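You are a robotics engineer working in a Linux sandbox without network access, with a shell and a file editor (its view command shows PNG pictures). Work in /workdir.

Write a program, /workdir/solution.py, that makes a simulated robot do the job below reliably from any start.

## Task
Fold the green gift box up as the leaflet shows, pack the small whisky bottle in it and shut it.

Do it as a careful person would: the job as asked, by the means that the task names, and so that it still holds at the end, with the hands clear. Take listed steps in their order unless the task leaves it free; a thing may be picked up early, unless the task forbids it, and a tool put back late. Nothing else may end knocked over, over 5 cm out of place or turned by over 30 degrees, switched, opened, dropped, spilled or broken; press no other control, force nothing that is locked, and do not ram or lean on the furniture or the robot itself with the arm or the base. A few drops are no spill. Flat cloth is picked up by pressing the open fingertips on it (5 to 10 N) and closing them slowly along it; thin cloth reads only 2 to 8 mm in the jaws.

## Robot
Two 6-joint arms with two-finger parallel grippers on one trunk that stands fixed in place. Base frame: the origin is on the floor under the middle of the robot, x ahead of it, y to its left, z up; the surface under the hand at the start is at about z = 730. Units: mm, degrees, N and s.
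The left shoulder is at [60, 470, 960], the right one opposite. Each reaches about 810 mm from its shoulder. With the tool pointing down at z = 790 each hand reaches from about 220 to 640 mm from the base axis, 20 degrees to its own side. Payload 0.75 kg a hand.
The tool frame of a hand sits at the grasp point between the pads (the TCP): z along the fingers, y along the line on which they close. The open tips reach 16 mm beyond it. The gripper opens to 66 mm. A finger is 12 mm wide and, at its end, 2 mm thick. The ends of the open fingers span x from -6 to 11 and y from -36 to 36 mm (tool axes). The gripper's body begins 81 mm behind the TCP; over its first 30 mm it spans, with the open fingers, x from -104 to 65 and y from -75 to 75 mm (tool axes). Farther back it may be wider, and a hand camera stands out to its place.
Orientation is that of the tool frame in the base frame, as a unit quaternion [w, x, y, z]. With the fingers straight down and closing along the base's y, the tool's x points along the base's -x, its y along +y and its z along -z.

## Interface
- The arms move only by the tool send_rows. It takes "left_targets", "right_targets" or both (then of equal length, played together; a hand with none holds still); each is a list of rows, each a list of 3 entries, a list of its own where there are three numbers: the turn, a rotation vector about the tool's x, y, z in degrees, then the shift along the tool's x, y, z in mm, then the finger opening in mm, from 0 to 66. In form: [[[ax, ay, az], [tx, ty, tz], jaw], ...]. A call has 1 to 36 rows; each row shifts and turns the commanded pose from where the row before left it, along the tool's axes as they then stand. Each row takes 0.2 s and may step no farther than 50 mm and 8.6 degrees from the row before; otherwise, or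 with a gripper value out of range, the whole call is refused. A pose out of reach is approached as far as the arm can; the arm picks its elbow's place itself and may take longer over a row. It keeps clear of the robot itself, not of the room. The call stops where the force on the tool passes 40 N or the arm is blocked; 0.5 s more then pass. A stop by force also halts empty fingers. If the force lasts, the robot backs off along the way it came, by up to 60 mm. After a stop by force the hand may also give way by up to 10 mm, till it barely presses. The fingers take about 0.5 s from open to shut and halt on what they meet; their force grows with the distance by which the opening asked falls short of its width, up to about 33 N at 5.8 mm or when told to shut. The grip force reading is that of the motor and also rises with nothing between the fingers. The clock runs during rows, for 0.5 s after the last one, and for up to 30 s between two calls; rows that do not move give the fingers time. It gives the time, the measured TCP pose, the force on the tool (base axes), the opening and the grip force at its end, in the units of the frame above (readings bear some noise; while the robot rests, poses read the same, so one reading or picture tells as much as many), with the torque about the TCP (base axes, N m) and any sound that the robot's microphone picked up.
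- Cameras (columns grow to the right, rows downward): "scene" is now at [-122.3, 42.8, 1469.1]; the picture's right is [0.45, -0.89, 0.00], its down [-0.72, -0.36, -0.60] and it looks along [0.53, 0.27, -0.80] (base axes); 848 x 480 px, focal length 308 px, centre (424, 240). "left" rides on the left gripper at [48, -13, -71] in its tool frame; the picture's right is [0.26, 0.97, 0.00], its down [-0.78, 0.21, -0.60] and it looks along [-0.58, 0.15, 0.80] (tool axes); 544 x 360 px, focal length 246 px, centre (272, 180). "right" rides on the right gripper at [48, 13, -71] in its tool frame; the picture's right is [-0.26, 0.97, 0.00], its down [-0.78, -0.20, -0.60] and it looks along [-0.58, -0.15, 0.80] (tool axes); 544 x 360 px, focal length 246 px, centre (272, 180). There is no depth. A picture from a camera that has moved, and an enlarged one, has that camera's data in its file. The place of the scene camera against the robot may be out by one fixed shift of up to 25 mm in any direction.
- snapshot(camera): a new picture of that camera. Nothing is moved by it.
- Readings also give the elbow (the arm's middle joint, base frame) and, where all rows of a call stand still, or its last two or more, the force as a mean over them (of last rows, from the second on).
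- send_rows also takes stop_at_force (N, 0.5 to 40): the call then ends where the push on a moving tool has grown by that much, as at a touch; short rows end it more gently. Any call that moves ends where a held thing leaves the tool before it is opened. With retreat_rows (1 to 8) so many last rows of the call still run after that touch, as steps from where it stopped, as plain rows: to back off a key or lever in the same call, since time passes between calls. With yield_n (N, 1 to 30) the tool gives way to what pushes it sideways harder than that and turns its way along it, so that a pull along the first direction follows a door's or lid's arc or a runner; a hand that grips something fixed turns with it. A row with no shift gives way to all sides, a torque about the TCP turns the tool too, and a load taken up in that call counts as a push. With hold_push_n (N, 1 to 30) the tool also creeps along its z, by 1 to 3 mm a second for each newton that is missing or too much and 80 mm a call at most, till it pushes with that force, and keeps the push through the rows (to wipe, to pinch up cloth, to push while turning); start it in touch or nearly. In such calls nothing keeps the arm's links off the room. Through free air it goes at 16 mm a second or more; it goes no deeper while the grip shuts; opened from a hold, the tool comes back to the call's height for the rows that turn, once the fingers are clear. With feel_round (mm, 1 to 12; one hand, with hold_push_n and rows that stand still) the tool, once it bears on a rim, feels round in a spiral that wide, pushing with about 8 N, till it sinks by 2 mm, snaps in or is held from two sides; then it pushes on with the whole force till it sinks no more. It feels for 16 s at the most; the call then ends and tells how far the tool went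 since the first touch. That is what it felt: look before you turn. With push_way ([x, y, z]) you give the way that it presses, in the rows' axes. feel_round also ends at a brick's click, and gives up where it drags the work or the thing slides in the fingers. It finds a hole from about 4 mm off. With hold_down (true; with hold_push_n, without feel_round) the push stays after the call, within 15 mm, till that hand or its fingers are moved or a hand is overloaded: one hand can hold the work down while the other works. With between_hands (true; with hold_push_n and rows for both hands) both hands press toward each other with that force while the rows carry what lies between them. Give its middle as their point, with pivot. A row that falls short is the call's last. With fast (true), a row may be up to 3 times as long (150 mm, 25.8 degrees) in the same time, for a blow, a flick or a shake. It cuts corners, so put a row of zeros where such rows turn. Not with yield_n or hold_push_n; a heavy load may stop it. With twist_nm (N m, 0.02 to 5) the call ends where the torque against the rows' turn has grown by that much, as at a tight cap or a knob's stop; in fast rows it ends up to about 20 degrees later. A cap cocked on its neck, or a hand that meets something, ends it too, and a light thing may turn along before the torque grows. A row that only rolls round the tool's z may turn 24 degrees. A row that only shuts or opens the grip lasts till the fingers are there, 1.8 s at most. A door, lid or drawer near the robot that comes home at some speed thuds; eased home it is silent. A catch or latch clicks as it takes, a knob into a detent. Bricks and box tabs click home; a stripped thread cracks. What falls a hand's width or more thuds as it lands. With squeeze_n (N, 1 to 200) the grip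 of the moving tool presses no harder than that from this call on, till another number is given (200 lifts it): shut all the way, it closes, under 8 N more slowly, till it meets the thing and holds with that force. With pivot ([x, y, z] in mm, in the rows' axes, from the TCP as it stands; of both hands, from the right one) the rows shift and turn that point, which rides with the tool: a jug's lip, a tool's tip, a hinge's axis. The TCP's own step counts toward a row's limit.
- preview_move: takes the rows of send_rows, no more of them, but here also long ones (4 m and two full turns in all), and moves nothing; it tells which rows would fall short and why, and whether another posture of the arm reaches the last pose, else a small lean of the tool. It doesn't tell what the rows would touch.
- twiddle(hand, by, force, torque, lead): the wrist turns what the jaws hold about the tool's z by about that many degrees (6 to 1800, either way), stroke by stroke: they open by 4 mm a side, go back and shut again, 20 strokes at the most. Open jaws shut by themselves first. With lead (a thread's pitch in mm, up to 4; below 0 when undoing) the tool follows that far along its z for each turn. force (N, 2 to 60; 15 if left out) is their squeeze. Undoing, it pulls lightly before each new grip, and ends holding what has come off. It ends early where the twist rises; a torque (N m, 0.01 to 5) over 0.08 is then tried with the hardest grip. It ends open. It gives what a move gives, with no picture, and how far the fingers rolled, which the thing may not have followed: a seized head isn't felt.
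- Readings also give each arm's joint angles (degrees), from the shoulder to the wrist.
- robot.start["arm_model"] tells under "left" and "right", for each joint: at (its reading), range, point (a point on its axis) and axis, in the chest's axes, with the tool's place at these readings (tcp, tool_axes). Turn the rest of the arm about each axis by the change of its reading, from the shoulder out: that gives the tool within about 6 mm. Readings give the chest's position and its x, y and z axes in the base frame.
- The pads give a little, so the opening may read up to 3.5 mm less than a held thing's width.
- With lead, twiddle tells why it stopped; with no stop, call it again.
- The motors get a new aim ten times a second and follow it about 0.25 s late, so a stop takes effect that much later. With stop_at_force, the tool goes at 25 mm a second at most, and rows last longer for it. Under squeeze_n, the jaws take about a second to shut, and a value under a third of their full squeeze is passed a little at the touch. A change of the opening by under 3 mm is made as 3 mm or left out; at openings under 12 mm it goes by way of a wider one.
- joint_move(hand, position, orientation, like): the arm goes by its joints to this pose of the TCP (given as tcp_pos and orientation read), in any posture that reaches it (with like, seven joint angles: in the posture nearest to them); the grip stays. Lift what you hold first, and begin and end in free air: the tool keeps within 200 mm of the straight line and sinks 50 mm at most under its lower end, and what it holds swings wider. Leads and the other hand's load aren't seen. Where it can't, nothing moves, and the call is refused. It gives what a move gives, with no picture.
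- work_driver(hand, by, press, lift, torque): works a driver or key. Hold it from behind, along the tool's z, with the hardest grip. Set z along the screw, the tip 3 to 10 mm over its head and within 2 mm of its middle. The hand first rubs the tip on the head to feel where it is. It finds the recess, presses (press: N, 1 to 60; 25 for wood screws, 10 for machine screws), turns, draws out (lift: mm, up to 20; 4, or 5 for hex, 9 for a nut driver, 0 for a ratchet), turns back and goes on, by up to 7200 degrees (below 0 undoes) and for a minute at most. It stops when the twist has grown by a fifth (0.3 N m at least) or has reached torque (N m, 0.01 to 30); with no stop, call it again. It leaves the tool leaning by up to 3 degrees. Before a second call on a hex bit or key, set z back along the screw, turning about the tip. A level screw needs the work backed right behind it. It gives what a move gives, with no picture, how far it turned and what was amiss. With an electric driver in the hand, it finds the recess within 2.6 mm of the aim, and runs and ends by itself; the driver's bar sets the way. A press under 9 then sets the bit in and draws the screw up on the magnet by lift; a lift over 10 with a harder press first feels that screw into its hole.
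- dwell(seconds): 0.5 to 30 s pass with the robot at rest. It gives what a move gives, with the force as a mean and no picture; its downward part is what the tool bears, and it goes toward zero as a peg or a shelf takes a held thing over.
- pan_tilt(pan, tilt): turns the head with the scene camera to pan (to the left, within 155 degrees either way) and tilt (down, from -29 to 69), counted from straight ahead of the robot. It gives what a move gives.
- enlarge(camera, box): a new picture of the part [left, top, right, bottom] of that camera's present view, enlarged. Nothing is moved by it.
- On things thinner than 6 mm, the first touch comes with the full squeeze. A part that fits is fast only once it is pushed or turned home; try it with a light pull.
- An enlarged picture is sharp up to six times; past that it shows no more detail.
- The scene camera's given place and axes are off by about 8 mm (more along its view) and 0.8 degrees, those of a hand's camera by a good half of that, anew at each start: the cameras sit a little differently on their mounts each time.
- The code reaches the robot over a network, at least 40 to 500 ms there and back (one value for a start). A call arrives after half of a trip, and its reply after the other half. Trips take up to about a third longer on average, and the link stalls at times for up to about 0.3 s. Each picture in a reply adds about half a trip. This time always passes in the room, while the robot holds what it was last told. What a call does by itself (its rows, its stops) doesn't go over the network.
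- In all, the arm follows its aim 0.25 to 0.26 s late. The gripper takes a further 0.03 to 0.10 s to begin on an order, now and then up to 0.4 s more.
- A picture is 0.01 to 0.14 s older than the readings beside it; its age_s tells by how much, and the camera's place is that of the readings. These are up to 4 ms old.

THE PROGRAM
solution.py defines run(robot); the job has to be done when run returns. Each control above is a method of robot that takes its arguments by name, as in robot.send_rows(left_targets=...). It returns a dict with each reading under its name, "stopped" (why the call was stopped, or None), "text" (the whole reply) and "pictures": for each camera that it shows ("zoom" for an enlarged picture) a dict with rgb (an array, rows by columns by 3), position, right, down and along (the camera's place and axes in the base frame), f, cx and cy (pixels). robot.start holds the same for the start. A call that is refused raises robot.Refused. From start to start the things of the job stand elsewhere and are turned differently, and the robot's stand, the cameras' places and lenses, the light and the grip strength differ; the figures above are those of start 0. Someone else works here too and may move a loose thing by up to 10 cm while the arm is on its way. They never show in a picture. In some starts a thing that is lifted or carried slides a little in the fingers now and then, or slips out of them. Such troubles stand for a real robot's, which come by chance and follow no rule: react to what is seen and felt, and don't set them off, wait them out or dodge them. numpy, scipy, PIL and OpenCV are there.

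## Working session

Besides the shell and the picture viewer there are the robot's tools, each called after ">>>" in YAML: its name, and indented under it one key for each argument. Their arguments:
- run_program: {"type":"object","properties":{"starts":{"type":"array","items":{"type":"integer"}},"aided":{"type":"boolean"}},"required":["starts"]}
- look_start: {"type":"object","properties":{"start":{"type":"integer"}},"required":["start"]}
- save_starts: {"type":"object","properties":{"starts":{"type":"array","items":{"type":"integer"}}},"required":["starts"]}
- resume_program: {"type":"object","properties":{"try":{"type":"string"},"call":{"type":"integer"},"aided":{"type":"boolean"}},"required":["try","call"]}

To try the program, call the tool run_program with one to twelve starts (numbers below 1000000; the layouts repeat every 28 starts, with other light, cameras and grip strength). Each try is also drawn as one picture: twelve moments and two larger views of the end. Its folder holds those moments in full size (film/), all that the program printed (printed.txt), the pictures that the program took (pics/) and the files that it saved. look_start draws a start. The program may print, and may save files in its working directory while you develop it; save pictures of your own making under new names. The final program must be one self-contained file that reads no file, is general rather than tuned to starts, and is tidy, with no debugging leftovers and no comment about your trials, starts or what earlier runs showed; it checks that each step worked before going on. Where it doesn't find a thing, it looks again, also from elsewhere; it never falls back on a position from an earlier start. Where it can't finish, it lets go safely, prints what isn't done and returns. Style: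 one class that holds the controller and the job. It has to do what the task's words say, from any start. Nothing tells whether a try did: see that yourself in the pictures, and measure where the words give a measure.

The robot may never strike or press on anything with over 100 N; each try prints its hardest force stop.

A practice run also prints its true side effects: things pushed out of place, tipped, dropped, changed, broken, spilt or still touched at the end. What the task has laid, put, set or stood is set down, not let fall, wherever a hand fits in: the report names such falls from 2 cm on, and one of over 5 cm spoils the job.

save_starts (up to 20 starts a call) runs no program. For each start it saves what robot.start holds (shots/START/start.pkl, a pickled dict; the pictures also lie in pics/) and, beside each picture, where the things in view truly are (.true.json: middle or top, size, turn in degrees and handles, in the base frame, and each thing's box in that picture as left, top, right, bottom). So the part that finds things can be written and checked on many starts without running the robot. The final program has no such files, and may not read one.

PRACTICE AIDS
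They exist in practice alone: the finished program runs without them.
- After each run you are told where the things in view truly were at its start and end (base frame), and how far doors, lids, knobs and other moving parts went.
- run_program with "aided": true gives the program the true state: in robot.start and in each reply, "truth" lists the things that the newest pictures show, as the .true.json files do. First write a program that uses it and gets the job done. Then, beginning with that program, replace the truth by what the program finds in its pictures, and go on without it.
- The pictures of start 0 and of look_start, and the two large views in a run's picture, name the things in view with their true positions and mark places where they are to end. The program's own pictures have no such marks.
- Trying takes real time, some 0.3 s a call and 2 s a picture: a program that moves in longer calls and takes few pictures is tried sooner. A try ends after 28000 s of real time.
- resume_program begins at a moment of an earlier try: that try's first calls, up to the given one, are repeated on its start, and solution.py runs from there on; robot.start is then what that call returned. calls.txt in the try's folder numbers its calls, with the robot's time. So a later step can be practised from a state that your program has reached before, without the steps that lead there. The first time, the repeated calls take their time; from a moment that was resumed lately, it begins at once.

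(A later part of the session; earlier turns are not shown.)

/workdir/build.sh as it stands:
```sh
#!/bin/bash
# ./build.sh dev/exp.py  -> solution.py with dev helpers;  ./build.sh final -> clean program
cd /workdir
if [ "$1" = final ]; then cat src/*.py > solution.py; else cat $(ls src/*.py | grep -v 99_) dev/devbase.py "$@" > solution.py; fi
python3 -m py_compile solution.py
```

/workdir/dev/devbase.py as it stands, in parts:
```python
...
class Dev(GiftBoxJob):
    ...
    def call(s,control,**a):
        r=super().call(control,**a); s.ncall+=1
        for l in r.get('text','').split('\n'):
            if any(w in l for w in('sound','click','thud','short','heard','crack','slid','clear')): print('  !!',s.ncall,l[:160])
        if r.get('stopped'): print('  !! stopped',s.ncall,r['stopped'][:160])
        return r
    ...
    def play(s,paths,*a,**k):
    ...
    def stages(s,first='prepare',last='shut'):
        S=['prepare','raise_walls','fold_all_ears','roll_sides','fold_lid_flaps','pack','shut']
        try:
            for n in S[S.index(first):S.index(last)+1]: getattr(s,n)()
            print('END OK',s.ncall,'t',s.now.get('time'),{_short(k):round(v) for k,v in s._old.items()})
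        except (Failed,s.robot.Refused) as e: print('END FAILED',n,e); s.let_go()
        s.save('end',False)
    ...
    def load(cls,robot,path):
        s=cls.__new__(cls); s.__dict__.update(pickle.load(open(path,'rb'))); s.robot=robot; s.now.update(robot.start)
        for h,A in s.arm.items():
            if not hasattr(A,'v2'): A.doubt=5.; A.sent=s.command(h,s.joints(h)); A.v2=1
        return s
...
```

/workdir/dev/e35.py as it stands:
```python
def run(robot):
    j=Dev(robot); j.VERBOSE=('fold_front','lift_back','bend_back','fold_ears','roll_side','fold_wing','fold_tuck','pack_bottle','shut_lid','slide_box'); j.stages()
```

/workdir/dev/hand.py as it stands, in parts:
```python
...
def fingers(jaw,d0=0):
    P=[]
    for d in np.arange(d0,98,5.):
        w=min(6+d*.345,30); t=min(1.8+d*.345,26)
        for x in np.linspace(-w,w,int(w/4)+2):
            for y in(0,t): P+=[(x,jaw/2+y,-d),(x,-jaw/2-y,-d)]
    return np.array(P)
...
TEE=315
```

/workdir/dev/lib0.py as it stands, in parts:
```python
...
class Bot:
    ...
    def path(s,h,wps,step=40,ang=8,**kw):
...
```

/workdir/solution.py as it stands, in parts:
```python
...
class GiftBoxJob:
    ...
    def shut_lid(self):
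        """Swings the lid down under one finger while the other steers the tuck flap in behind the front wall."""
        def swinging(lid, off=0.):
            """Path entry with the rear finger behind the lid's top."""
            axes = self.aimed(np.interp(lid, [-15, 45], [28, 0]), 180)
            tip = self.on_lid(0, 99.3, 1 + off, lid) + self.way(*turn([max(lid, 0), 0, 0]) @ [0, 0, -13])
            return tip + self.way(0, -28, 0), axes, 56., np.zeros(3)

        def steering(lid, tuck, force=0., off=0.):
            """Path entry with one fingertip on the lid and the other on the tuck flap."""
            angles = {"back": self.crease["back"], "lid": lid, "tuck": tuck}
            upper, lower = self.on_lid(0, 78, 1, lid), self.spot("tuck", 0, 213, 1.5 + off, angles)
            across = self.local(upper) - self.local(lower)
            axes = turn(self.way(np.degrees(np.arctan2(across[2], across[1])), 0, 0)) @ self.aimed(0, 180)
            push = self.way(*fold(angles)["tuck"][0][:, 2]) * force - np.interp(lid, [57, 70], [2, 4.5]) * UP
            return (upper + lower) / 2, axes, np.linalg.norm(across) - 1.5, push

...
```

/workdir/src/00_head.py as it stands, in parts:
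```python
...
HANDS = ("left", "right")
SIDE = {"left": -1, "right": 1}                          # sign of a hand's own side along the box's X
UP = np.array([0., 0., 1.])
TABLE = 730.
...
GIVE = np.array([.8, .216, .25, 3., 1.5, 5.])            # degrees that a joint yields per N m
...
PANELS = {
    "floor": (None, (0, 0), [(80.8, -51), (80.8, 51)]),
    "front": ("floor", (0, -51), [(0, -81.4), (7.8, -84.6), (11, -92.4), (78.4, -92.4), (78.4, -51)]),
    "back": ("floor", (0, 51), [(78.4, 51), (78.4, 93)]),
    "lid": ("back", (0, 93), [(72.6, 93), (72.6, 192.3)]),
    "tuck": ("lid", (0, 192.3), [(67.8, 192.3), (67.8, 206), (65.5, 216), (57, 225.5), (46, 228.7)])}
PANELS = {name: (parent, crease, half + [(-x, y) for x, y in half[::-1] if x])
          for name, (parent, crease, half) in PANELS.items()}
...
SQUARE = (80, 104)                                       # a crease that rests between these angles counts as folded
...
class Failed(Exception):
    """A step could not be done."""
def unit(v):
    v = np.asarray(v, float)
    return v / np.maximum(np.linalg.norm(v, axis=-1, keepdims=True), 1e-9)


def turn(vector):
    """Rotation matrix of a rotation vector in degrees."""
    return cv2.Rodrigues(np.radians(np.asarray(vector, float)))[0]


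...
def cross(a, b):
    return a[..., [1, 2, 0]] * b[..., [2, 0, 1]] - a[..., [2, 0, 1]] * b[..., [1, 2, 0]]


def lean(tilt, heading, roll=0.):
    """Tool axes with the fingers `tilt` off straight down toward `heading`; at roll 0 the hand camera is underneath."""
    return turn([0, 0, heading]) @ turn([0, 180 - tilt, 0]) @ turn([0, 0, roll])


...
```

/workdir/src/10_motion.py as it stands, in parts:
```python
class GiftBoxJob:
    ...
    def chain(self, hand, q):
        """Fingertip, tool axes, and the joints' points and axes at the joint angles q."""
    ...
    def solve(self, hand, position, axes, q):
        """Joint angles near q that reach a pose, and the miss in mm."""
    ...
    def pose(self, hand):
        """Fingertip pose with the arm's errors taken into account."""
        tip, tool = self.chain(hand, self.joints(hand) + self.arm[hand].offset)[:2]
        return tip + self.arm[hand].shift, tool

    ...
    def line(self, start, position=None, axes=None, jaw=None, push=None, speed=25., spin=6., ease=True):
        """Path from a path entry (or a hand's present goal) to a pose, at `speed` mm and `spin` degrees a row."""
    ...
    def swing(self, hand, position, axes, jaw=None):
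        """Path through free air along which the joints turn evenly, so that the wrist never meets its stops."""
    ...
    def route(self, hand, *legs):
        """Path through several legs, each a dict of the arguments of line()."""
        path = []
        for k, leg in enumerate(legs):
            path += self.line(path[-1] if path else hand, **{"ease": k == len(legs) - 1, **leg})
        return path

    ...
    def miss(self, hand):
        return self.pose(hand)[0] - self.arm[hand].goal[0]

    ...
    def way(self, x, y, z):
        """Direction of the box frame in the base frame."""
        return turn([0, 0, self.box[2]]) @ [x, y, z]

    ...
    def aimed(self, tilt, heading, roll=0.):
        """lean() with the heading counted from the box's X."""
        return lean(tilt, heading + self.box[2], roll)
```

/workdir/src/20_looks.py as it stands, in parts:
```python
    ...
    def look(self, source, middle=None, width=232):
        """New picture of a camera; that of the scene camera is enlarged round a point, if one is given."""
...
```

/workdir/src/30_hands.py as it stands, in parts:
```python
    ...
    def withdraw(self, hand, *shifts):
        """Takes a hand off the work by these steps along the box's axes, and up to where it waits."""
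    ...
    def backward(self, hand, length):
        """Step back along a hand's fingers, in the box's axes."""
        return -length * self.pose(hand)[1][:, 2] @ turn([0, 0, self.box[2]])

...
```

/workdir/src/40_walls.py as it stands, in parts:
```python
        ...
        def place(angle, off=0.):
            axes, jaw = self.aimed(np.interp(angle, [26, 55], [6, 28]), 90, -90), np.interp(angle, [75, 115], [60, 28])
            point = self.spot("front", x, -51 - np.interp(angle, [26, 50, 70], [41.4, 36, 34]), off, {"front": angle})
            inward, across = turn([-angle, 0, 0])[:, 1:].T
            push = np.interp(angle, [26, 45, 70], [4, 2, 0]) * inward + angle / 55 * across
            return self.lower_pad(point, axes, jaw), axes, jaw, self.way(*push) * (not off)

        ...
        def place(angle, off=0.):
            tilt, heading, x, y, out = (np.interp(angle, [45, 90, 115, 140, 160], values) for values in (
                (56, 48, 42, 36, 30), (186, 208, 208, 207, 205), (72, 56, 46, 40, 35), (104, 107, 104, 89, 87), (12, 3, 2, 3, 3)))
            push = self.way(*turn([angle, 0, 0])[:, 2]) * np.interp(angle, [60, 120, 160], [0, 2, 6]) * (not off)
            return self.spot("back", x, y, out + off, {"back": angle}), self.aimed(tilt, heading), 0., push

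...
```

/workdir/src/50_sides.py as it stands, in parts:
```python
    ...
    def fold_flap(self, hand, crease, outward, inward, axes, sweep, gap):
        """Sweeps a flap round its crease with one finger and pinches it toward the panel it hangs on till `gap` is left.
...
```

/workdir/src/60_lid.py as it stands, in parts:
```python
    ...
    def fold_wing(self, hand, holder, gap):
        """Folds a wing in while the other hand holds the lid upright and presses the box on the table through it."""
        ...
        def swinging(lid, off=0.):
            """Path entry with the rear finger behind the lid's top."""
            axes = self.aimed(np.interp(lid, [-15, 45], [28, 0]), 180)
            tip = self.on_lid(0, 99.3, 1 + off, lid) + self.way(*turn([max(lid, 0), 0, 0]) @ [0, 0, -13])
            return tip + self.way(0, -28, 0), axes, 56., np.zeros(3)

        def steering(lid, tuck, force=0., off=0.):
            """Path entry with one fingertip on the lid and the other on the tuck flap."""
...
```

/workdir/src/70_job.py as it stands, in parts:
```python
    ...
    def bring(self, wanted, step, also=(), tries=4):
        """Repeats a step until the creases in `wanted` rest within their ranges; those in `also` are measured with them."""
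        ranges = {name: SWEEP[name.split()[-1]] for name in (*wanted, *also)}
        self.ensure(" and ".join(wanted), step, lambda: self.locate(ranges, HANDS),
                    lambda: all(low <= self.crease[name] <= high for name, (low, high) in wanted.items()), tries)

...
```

View /tmp/m.png

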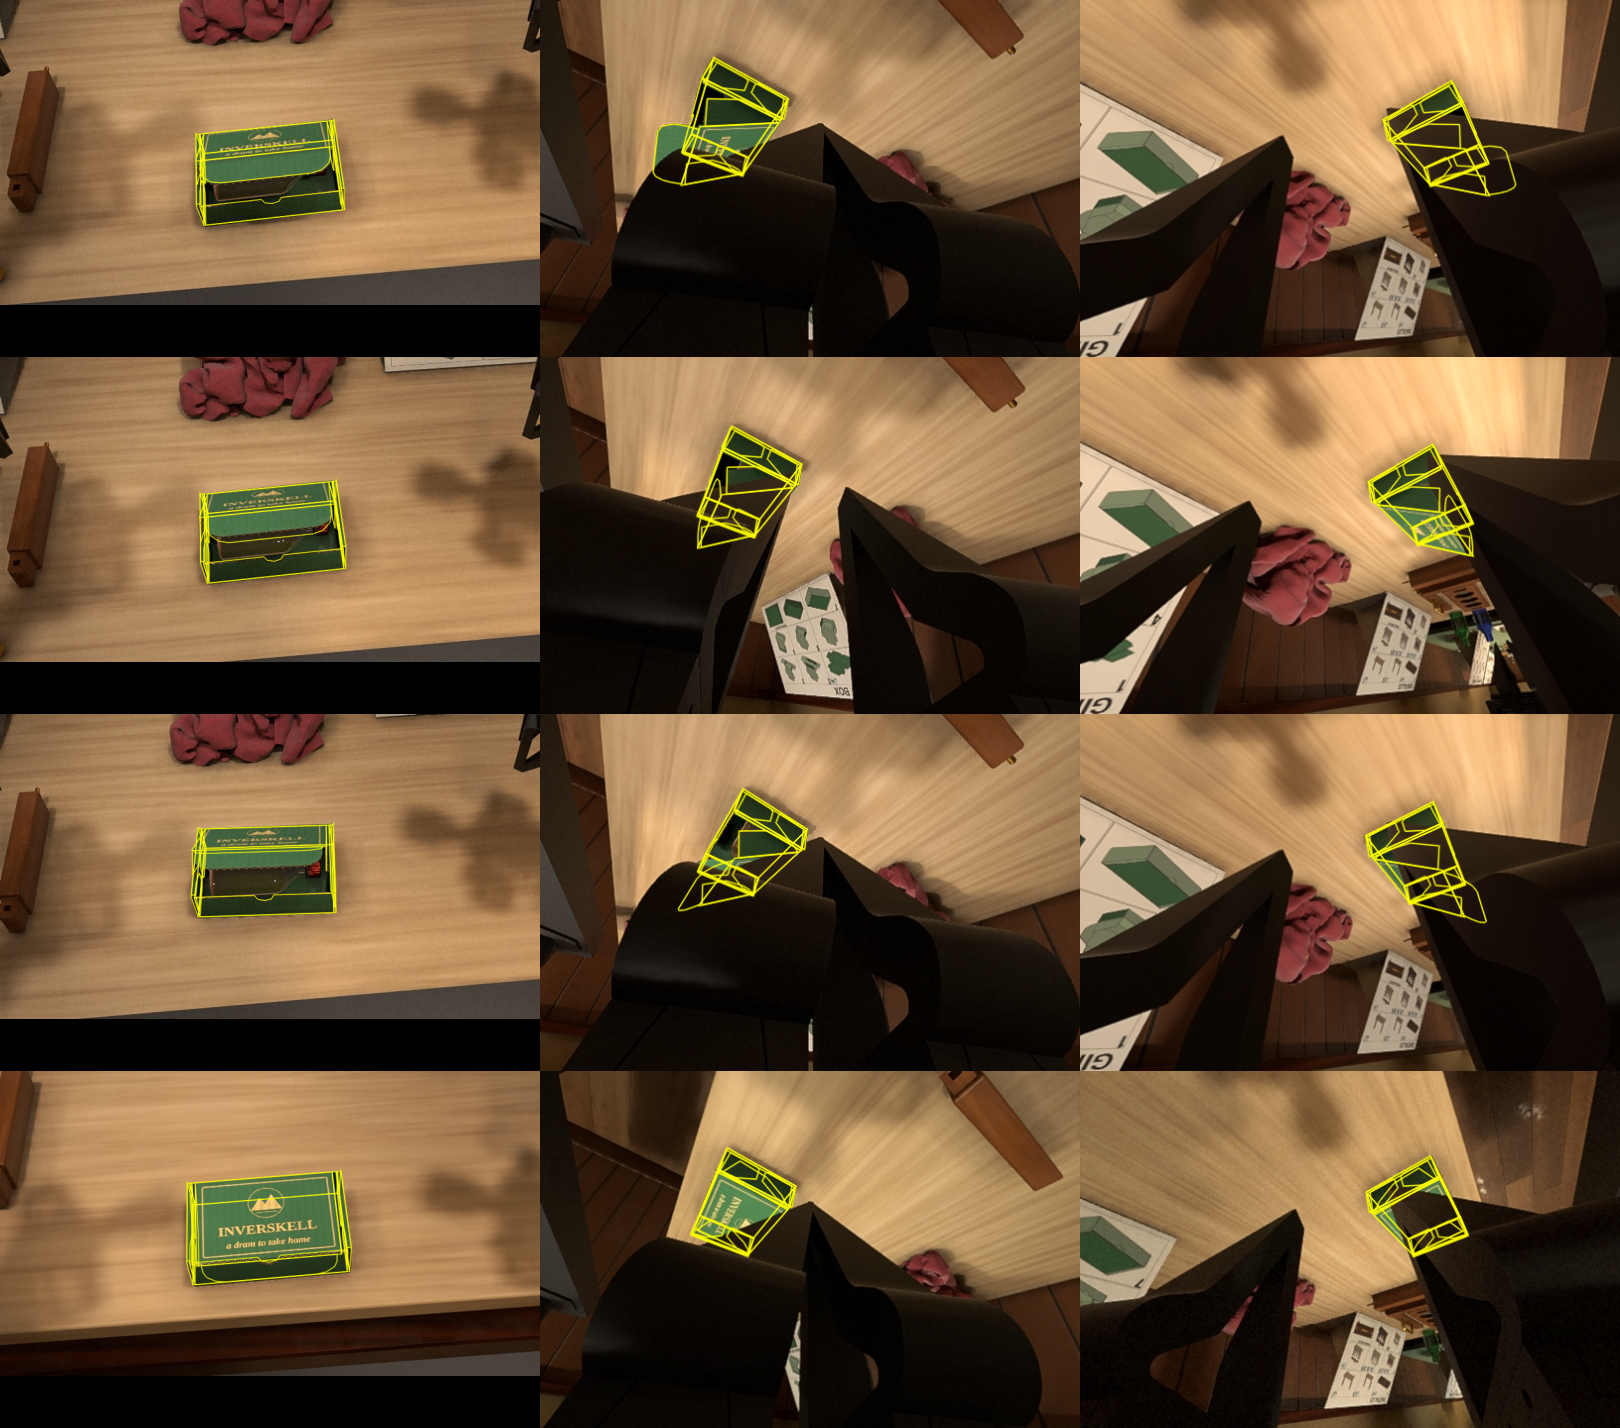

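```bash
cd /workdir && python3 - <<'E'
import sys; sys.path.insert(0,'dev'); from sub import sub
sub('05','''    """Tries creases through their ranges of angles, first with the one each hangs on and then alone; keeps the likeliest."""
    pairs = [(PANELS[name][0], name) for name in ranges if name in ("tuck", "inner") and PANELS[name][0] in ranges]
    for names in pairs + [(name,) for name in ranges] * 2:
''','''    """Tries crease after crease through its range of angles, lid and tuck flap also together, and keeps the likeliest."""
    for names in [("lid", "tuck")] * ("tuck" in ranges) + [(name,) for name in ranges] * 2:
''')
sub('30','''"""Takes a hand off the work by these steps along the box's axes, and up to where it waits."""''','''"""Takes a hand off the work by these steps along the box's axes, to where its camera sees the box between the fingers."""''',
'''        side = -SIDE[hand]
        self.play({hand: self.swing(hand, np.array([370., 250. * side, TABLE + 210]), lean(20, -70 * side))})
''','''        path = self.swing(hand, np.array([370., -250. * SIDE[hand], TABLE + 210]), lean(18, 92 * SIDE[hand]))
        self.play({hand: path + self.line(path[-1], jaw=66.)})
''')
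sub('50','''    def fold_flap(self, hand, crease, outward, inward, axes, sweep, gap):''','''    def fold_flap(self, hand, crease, outward, inward, axes, sweep, gap, force=0., speed=7.):''',
'''        self.play({hand: self.route(hand, *[dict(place(*point), speed=7.) for point in sweep[1:]])}, free=False)
''','''        legs = [dict(place(out, ahead), speed=speed, push=force * (ahead > 0) * unit(out * inward - ahead * outward))
                for out, ahead in sweep[1:]]
        self.play({hand: self.route(hand, *legs)}, free=False)
''')
sub('60','''        sweep = [(23, -12), (23, -1), (22, 5), (19, 11), (14, 17), (7, 21), (-2, 22), (-14, 20)]''','''        sweep = [(26, -12), (26, -1), (26, 7), (23, 15), (18, 21), (11, 26), (3, 27), (-5, 26), (-14, 21)]''',
'''self.aimed(62, 90 + 90 * side), sweep, gap)''','''self.aimed(62, 90 + 90 * side), sweep, gap, force=1.5, speed=4.)''',
'''        self.play({hand: [swinging(lid) for lid in np.linspace(self.crease["lid"], 54, 16)]}, free=False)
        self.crease["lid"] = 56
''','''        self.play({hand: [swinging(lid) for lid in np.linspace(self.crease["lid"], 54, 16)]}, free=False)
        self.bear(hand, self.way(*turn([54, 0, 0]) @ [0, -1, 0]), within=3.5)       # a wing may rub on a side wall
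        self.check_followed(hand, "the lid does not come down")
        self.crease["lid"] = 54
''','''        path += [steering(*entry) for entry in np.linspace((58, rest, 0), (61, 112, 3), 12)]
        path += [steering(lid, np.interp(lid, [68, 78], [112, 104]), 3) for lid in range(63, 79, 2)]
        self.play({hand: path}, free=False)
''','''        self.play({hand: path + [steering(*entry) for entry in np.linspace((58, rest, 0), (62, 112, 1.5), 12)]}, free=False)
        self.check_followed(hand, "the tuck flap does not fold")
        self.play({hand: [steering(lid, np.interp(lid, [68, 78], [112, 104]), 1.5) for lid in range(63, 79, 2)]}, free=False)
        self.check_followed(hand, "the tuck flap does not go in")
''','np.interp(lid, [57, 70], [2, 4.5])','np.interp(lid, [57, 70], [1, 3])')
sub('30','''    def bear(self,''','''    def check_followed(self, hand, trouble):
        """Fails if a hand or its fingers have been kept from where they were sent."""
        if np.linalg.norm(self.miss(hand)) > 9 or self.now[hand + "_grip_width"] > self.arm[hand].jaw + 5:
            raise Failed(trouble)

    def bear(self,''')
sub('70','''self.bring({f"{hand} wing": SQUARE}, lambda n: self.fold_wing(hand, holder, 9. - 2 * n), ["lid"])''','''self.bring({f"{hand} wing": (84, 104)}, lambda n: self.fold_wing(hand, holder, 4.5 - n), ["lid"])''')
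E
cat > dev/e39.py <<'E'
def run(robot):
    j=Dev.load(robot,'/workdir/runs/051_start4/state_340.pkl'); j.overview=j.look('scene')
    j.VERBOSE=('fold_wing','fold_tuck','shut_lid'); j.stages('fold_lid_flaps')
E
./build.sh dev/e35.py && LIM=6 python3 dev/dry.py -q 4 9 26; SPOT=360,-35 LIM=6 python3 dev/dry.py -q 21; SPOT=400,65 LIM=6 python3 dev/dry.py -q 22; cat dev/stubs.py
```

```text
4 ok calls 296 time 710 {'hands': (3, 'fold_front', 102), 'box left': (-3, 'fold_wing', 223), 'tees right': (0, 'roll_side', 189), 'box right': (-3, 'fold_tuck', 260)}
9 ok calls 308 time 734 {'hands': (3, 'fold_front', 114), 'box left': (-3, 'fold_wing', 235), 'tees right': (0, 'roll_side', 201), 'box right': (-3, 'fold_tuck', 272)}
26 ok calls 308 time 735 {'hands': (3, 'fold_front', 114), 'box left': (-3, 'fold_wing', 235), 'tees right': (0, 'roll_side', 201), 'box right': (-3, 'fold_tuck', 272)}
21 ok calls 311 time 747 {'hands': (3, 'fold_front', 101), 'box left': (-3, 'fold_wing', 238), 'tees right': (0, 'roll_side', 196), 'box right': (-3, 'fold_tuck', 275)}
22 ok calls 315 time 755 {'hands': (3, 'fold_front', 113), 'box left': (-3, 'fold_wing', 242), 'tees right': (0, 'roll_side', 200), 'box right': (-3, 'fold_tuck', 279)}
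def _fb(s):
    if s.bottle is None: b=s.robot.bottle; s.bottle=np.r_[b['centre'],b['yaw']+90,0]
    s.robot.bottle=None
    ax=G['lean'](0,-90); s.play({'left':s.swing('left',s.within_reach('left',np.r_[s.bottle[:2],925]+45*ax[:,0],ax),ax,66.)})
D.find_bottle=_fb; D.check_still=lambda s:None; D.check_grasp=lambda s,a,b:None
_lay=D.lay_bottle
def _l(s): _lay(s); s.bottle=np.r_[np.array([440,s.place[1]+225,745])+79*G['lean'](90,-115)[:,2],-115,90]
D.lay_bottle=_l
G['work_spot']=lambda v,b:np.array(eval(os.environ.get('SPOT','392,15')),float)
G['fit_bottle']=lambda v,p:(1,p)
```

```bash
cd /workdir && python3 dev/dry.py 4 | grep -i hands; cat dev/hand.py
```

```text
call 102 ['fold_front', 'pry'] {'hands': 3}
call 105 ['fold_front'] {'hands': 7}
call 106 ['fold_front'] {'hands': 7}
4 ok calls 296 time 710 {'hands': (3, 'fold_front', 102), 'box left': (-3, 'fold_wing', 223), 'table right': (12, 'roll_side', 190), 'box right': (-3, 'fold_tuck', 260), 'table left': (12, 'roll_side', 210), 'tees right': (0, 'roll_side', 189), 'sing left': (14, 'roll_side', 210)}
import numpy as np
from scipy.spatial import cKDTree
def _box(x0,x1,y0,y1,z0,z1,st=9):
    g=[np.linspace(a,b,int(np.ceil((b-a)/st))+1) for a,b in((x0,x1),(y0,y1),(z0,z1))]; P=np.stack(np.meshgrid(*g),-1).reshape(-1,3)
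    return P[((P==[x0,y0,z0])|(P==[x1,y1,z1])).any(1)]
BODY={h:np.r_[_box(-32,32,-75,75,-125,-97),_box(-35,30,-35,35,-216,-125),_box(32,65,s*13-15,s*13+15,-125,-85),_box(-104,-35,-22,22,-158,-112)] for h,s in(('left',-1),('right',1))}
def fingers(jaw,d0=0):
    P=[]
    for d in np.arange(d0,98,5.):
        w=min(6+d*.345,30); t=min(1.8+d*.345,26)
        for x in np.linspace(-w,w,int(w/4)+2):
            for y in(0,t): P+=[(x,jaw/2+y,-d),(x,-jaw/2-y,-d)]
    return np.array(P)
def cloud(h,tip,R,jaw,d0=0): return np.r_[fingers(jaw,d0),BODY[h]]@R.T+tip
def clearances(B):
    o={};C={}
    for h,(tip,R,jaw,pts) in B.items():
        C[h]=cloud(h,tip,R,jaw); b=BODY[h]@R.T+tip
        o['table '+h]=b[:,2].min()-730
        c=C[h]; o['plate '+h]=np.hypot(np.maximum(c[:,0]-187,0),np.maximum(np.maximum(c[:,2]-835,0),0)).min()
        o['tees '+h]=np.hypot(np.maximum(c[:,1]+TEE,0),np.maximum(c[:,2]-785,0)).min()
    o['hands']=cKDTree(C['left']).query(C['right'],distance_upper_bound=60)[0].min()
    return o
TEE=315
```

```bash
cd /workdir && ./build.sh dev/e39.py
```

```text
(no output)
```

>>> resume_program:
  try: "051_start4"
  call: 340
  aided: true

```text
start 4: the program crashed; ended at 1182 s after 208 calls; force stops 0; side effects: gift box lid is still touched; picture: runs/055_start4/film.png
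truly, at the start (base frame, mm): green gift box middle [329.0, -105.0, 731.0], turned -72.0 degrees; small whisky bottle middle [407.0, 124.0, 796.0], turned -108.0 degrees; green gift box inside top [333.0, -103.0, 732.0], turned -72.0 degrees; green gift box left inner wall middle [283.0, 36.0, 731.0], turned to 0.0 degrees (shut 90.0, open 0.0); green gift box left back ear middle [365.0, 12.0, 731.0], turned to 0.0 degrees (shut 90.0, open 0.0); green gift box left wall top middle [290.0, 14.0, 731.0], turned to 0.0 degrees (shut 90.0, open 0.0); green gift box left outer wall middle [297.0, -8.0, 731.0], turned to -0.0 degrees (shut 90.0, open 0.0); green gift box left lid wing middle [440.0, 24.0, 731.0], turned to 0.0 degrees (shut 90.0, open 0.0); green gift box right wall top middle [369.0, -224.0, 731.0], turned to 0.0 degrees (shut 90.0, open 0.0); green gift box right inner wall middle [376.0, -245.0, 731.0], turned to 0.0 degrees (shut 90.0, open 0.0); green gift box right outer wall middle [361.0, -201.0, 731.0], turned to -0.0 degrees (shut 90.0, open 0.0); green gift box right front ear middle [294.0, -222.0, 731.0], turned to -0.0 degrees (shut 90.0, open 0.0); green gift box left front ear middle [231.0, -32.0, 731.0], turned to -0.0 degrees (shut 90.0, open 0.0); green gift box right back ear middle [428.0, -177.0, 731.0], turned to 0.0 degrees (shut 90.0, open 0.0); green gift box back wall middle [398.0, -82.0, 731.0], turned to -0.0 degrees (shut 90.0, open 0.0); end post middle [446.0, 305.0, 753.0], turned 90.0 degrees
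truly, at the end (base frame, mm): green gift box middle [333.0, 44.0, 731.0], turned -105.0 degrees; small whisky bottle middle [334.0, 41.0, 746.0], turned -13.0 degrees; green gift box tuck flap middle [275.0, 59.0, 795.0], turned to 53.2 degrees (shut 90.0, open 0.0); green gift box lid middle [335.0, 43.0, 789.0], turned to 69.3 degrees (shut 90.0, open 0.0); green gift box front wall middle [283.0, 57.0, 752.0], turned to 89.5 degrees (shut 90.0, open 0.0); green gift box left lid wing middle [346.0, 115.0, 776.0], turned to 90.4 degrees (shut 90.0, open 0.0); green gift box left wall top middle [353.0, 120.0, 773.0], turned to 87.5 degrees (shut 90.0, open 0.0); green gift box right lid wing middle [310.0, -23.0, 776.0], turned to 97.8 degrees (shut 90.0, open 0.0); green gift box left inner wall middle [352.0, 117.0, 753.0], turned to 91.5 degrees (shut 90.0, open 0.0); green gift box left outer wall middle [353.0, 122.0, 752.0], turned to 89.3 degrees (shut 90.0, open 0.0); green gift box back wall middle [381.0, 31.0, 752.0], turned to 91.8 degrees (shut 90.0, open 0.0); green gift box right wall top middle [313.0, -32.0, 773.0], turned to 88.0 degrees (shut 90.0, open 0.0); green gift box right front ear middle [284.0, -24.0, 751.0], turned to 89.4 degrees (shut 90.0, open 0.0); green gift box right outer wall middle [312.0, -34.0, 752.0], turned to 89.3 degrees (shut 90.0, open 0.0); end post middle [446.0, 305.0, 753.0], turned 90.0 degrees; end post middle [446.0, 385.0, 753.0], turned 90.0 degrees
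truly, parts that move: green gift box left inner wall turns from 90 (shut) to 0 (open) degrees: 0 at the start, 0 to 108.1 on the way, 91.5 at the end; green gift box left back ear turns from 90 (shut) to 0 (open) degrees: 0 at the start, -39.3 to 160.2 on the way, 89.4 at the end; green gift box left wall top turns from 90 (shut) to 0 (open) degrees: 0 at the start, -0.5 to 103.1 on the way, 87.5 at the end; green gift box left outer wall turns from 90 (shut) to 0 (open) degrees: -0 at the start, -0 to 90.5 on the way, 89.3 at the end; green gift box left lid wing turns from 90 (shut) to 0 (open) degrees: 0 at the start, 0 to 168.7 on the way, 90.4 at the end; green gift box right wall top turns from 90 (shut) to 0 (open) degrees: 0 at the start, -1.6 to 94.9 on the way, 88 at the end; green gift box right inner wall turns from 90 (shut) to 0 (open) degrees: 0 at the start, -1.5 to 108.4 on the way, 91 at the end; green gift box right outer wall turns from 90 (shut) to 0 (open) degrees: -0 at the start, -0 to 90.1 on the way, 89.3 at the end
, line 1269, in bring
    self.ensure(" and ".join(wanted), step, lambda: self.locate(ranges, HANDS),
    ~~~~~~~~~~~^^^^^^^^^^^^^^^^^^^^^^^^^^^^^^^^^^^^^^^^^^^^^^^^^^^^^^^^^^^^^^^^
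                lambda: all(low <= self.crease[name] <= high for name, (low, high) in wanted.items()), tries)
                ^^^^^^^^^^^^^^^^^^^^^^^^^^^^^^^^^^^^^^^^^^^^^^^^^^^^^^^^^^^^^^^^^^^^^^^^^^^^^^^^^^^^^^^^^^^^^
  File "solution.py", line 1394, in ensure
    super().ensure(what,logged,look,done,tries)
    ~~~~~~~~~~~~~~^^^^^^^^^^^^^^^^^^^^^^^^^^^^^
  File "solution.py", line 1264, in ensure
    raise Failed(f"{what} did not come right")
<run_path>.Failed: lid did not come right

During handling of the above exception, another exception occurred:

Traceback (most recent call last):
  File "solution.py", line 1423, in run
    j.VERBOSE=('fold_wing','fold_tuck','shut_lid'); j.stages('fold_lid_flaps')
                                                    ~~~~~~~~^^^^^^^^^^^^^^^^^^
  File "solution.py", line 1400, in stages
    except (Failed,s.robot.Refused) as e: print('END FAILED',n,e); s.let_go()
                                                                   ~~~~~~~~^^
  File "solution.py", line 810, in let_go
    self.withdraw(hand, self.backward(hand, 40) + 10 * UP, self.backward(hand, 20) + 50 * UP)
    ~~~~~~~~~~~~~^^^^^^^^^^^^^^^^^^^^^^^^^^^^^^^^^^^^^^^^^^^^^^^^^^^^^^^^^^^^^^^^^^^^^^^^^^^^
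  File "solution.py", line 794, in withdraw
    self.play({hand: self.route(hand, *[dict(position=step, speed=20. if k else 8.) for k, step in enumerate(steps)])},
    ~~~~~~~~~^^^^^^^^^^^^^^^^^^^^^^^^^^^^^^^^^^^^^^^^^^^^^^^^^^^^^^^^^^^^^^^^^^^^^^^^^^^^^^^^^^^^^^^^^^^^^^^^^^^^^^^^^^
  File "solution.py", line 1386, in play
    super().play(paths,*a,**k)
    ~~~~~~~~~~~~^^^^^^^^^^^^^^
  File "solution.py", line 519, in play
    rows, entries = self.rows(paths)
                    ~~~~~~~~~^^^^^^^
  File "solution.py", line 503, in rows
    rows[hand] += self.row(hand, *path[k]) if k < len(path) else []
                  ~~~~~~~~^^^^^^^^^^^^^^^^
  File "solution.py", line 483, in row
    raise Failed(f"the {hand} hand cannot reach {np.round(position)}")
<run_path>.Failed: the right hand cannot reach [304.  62. 810.]
```

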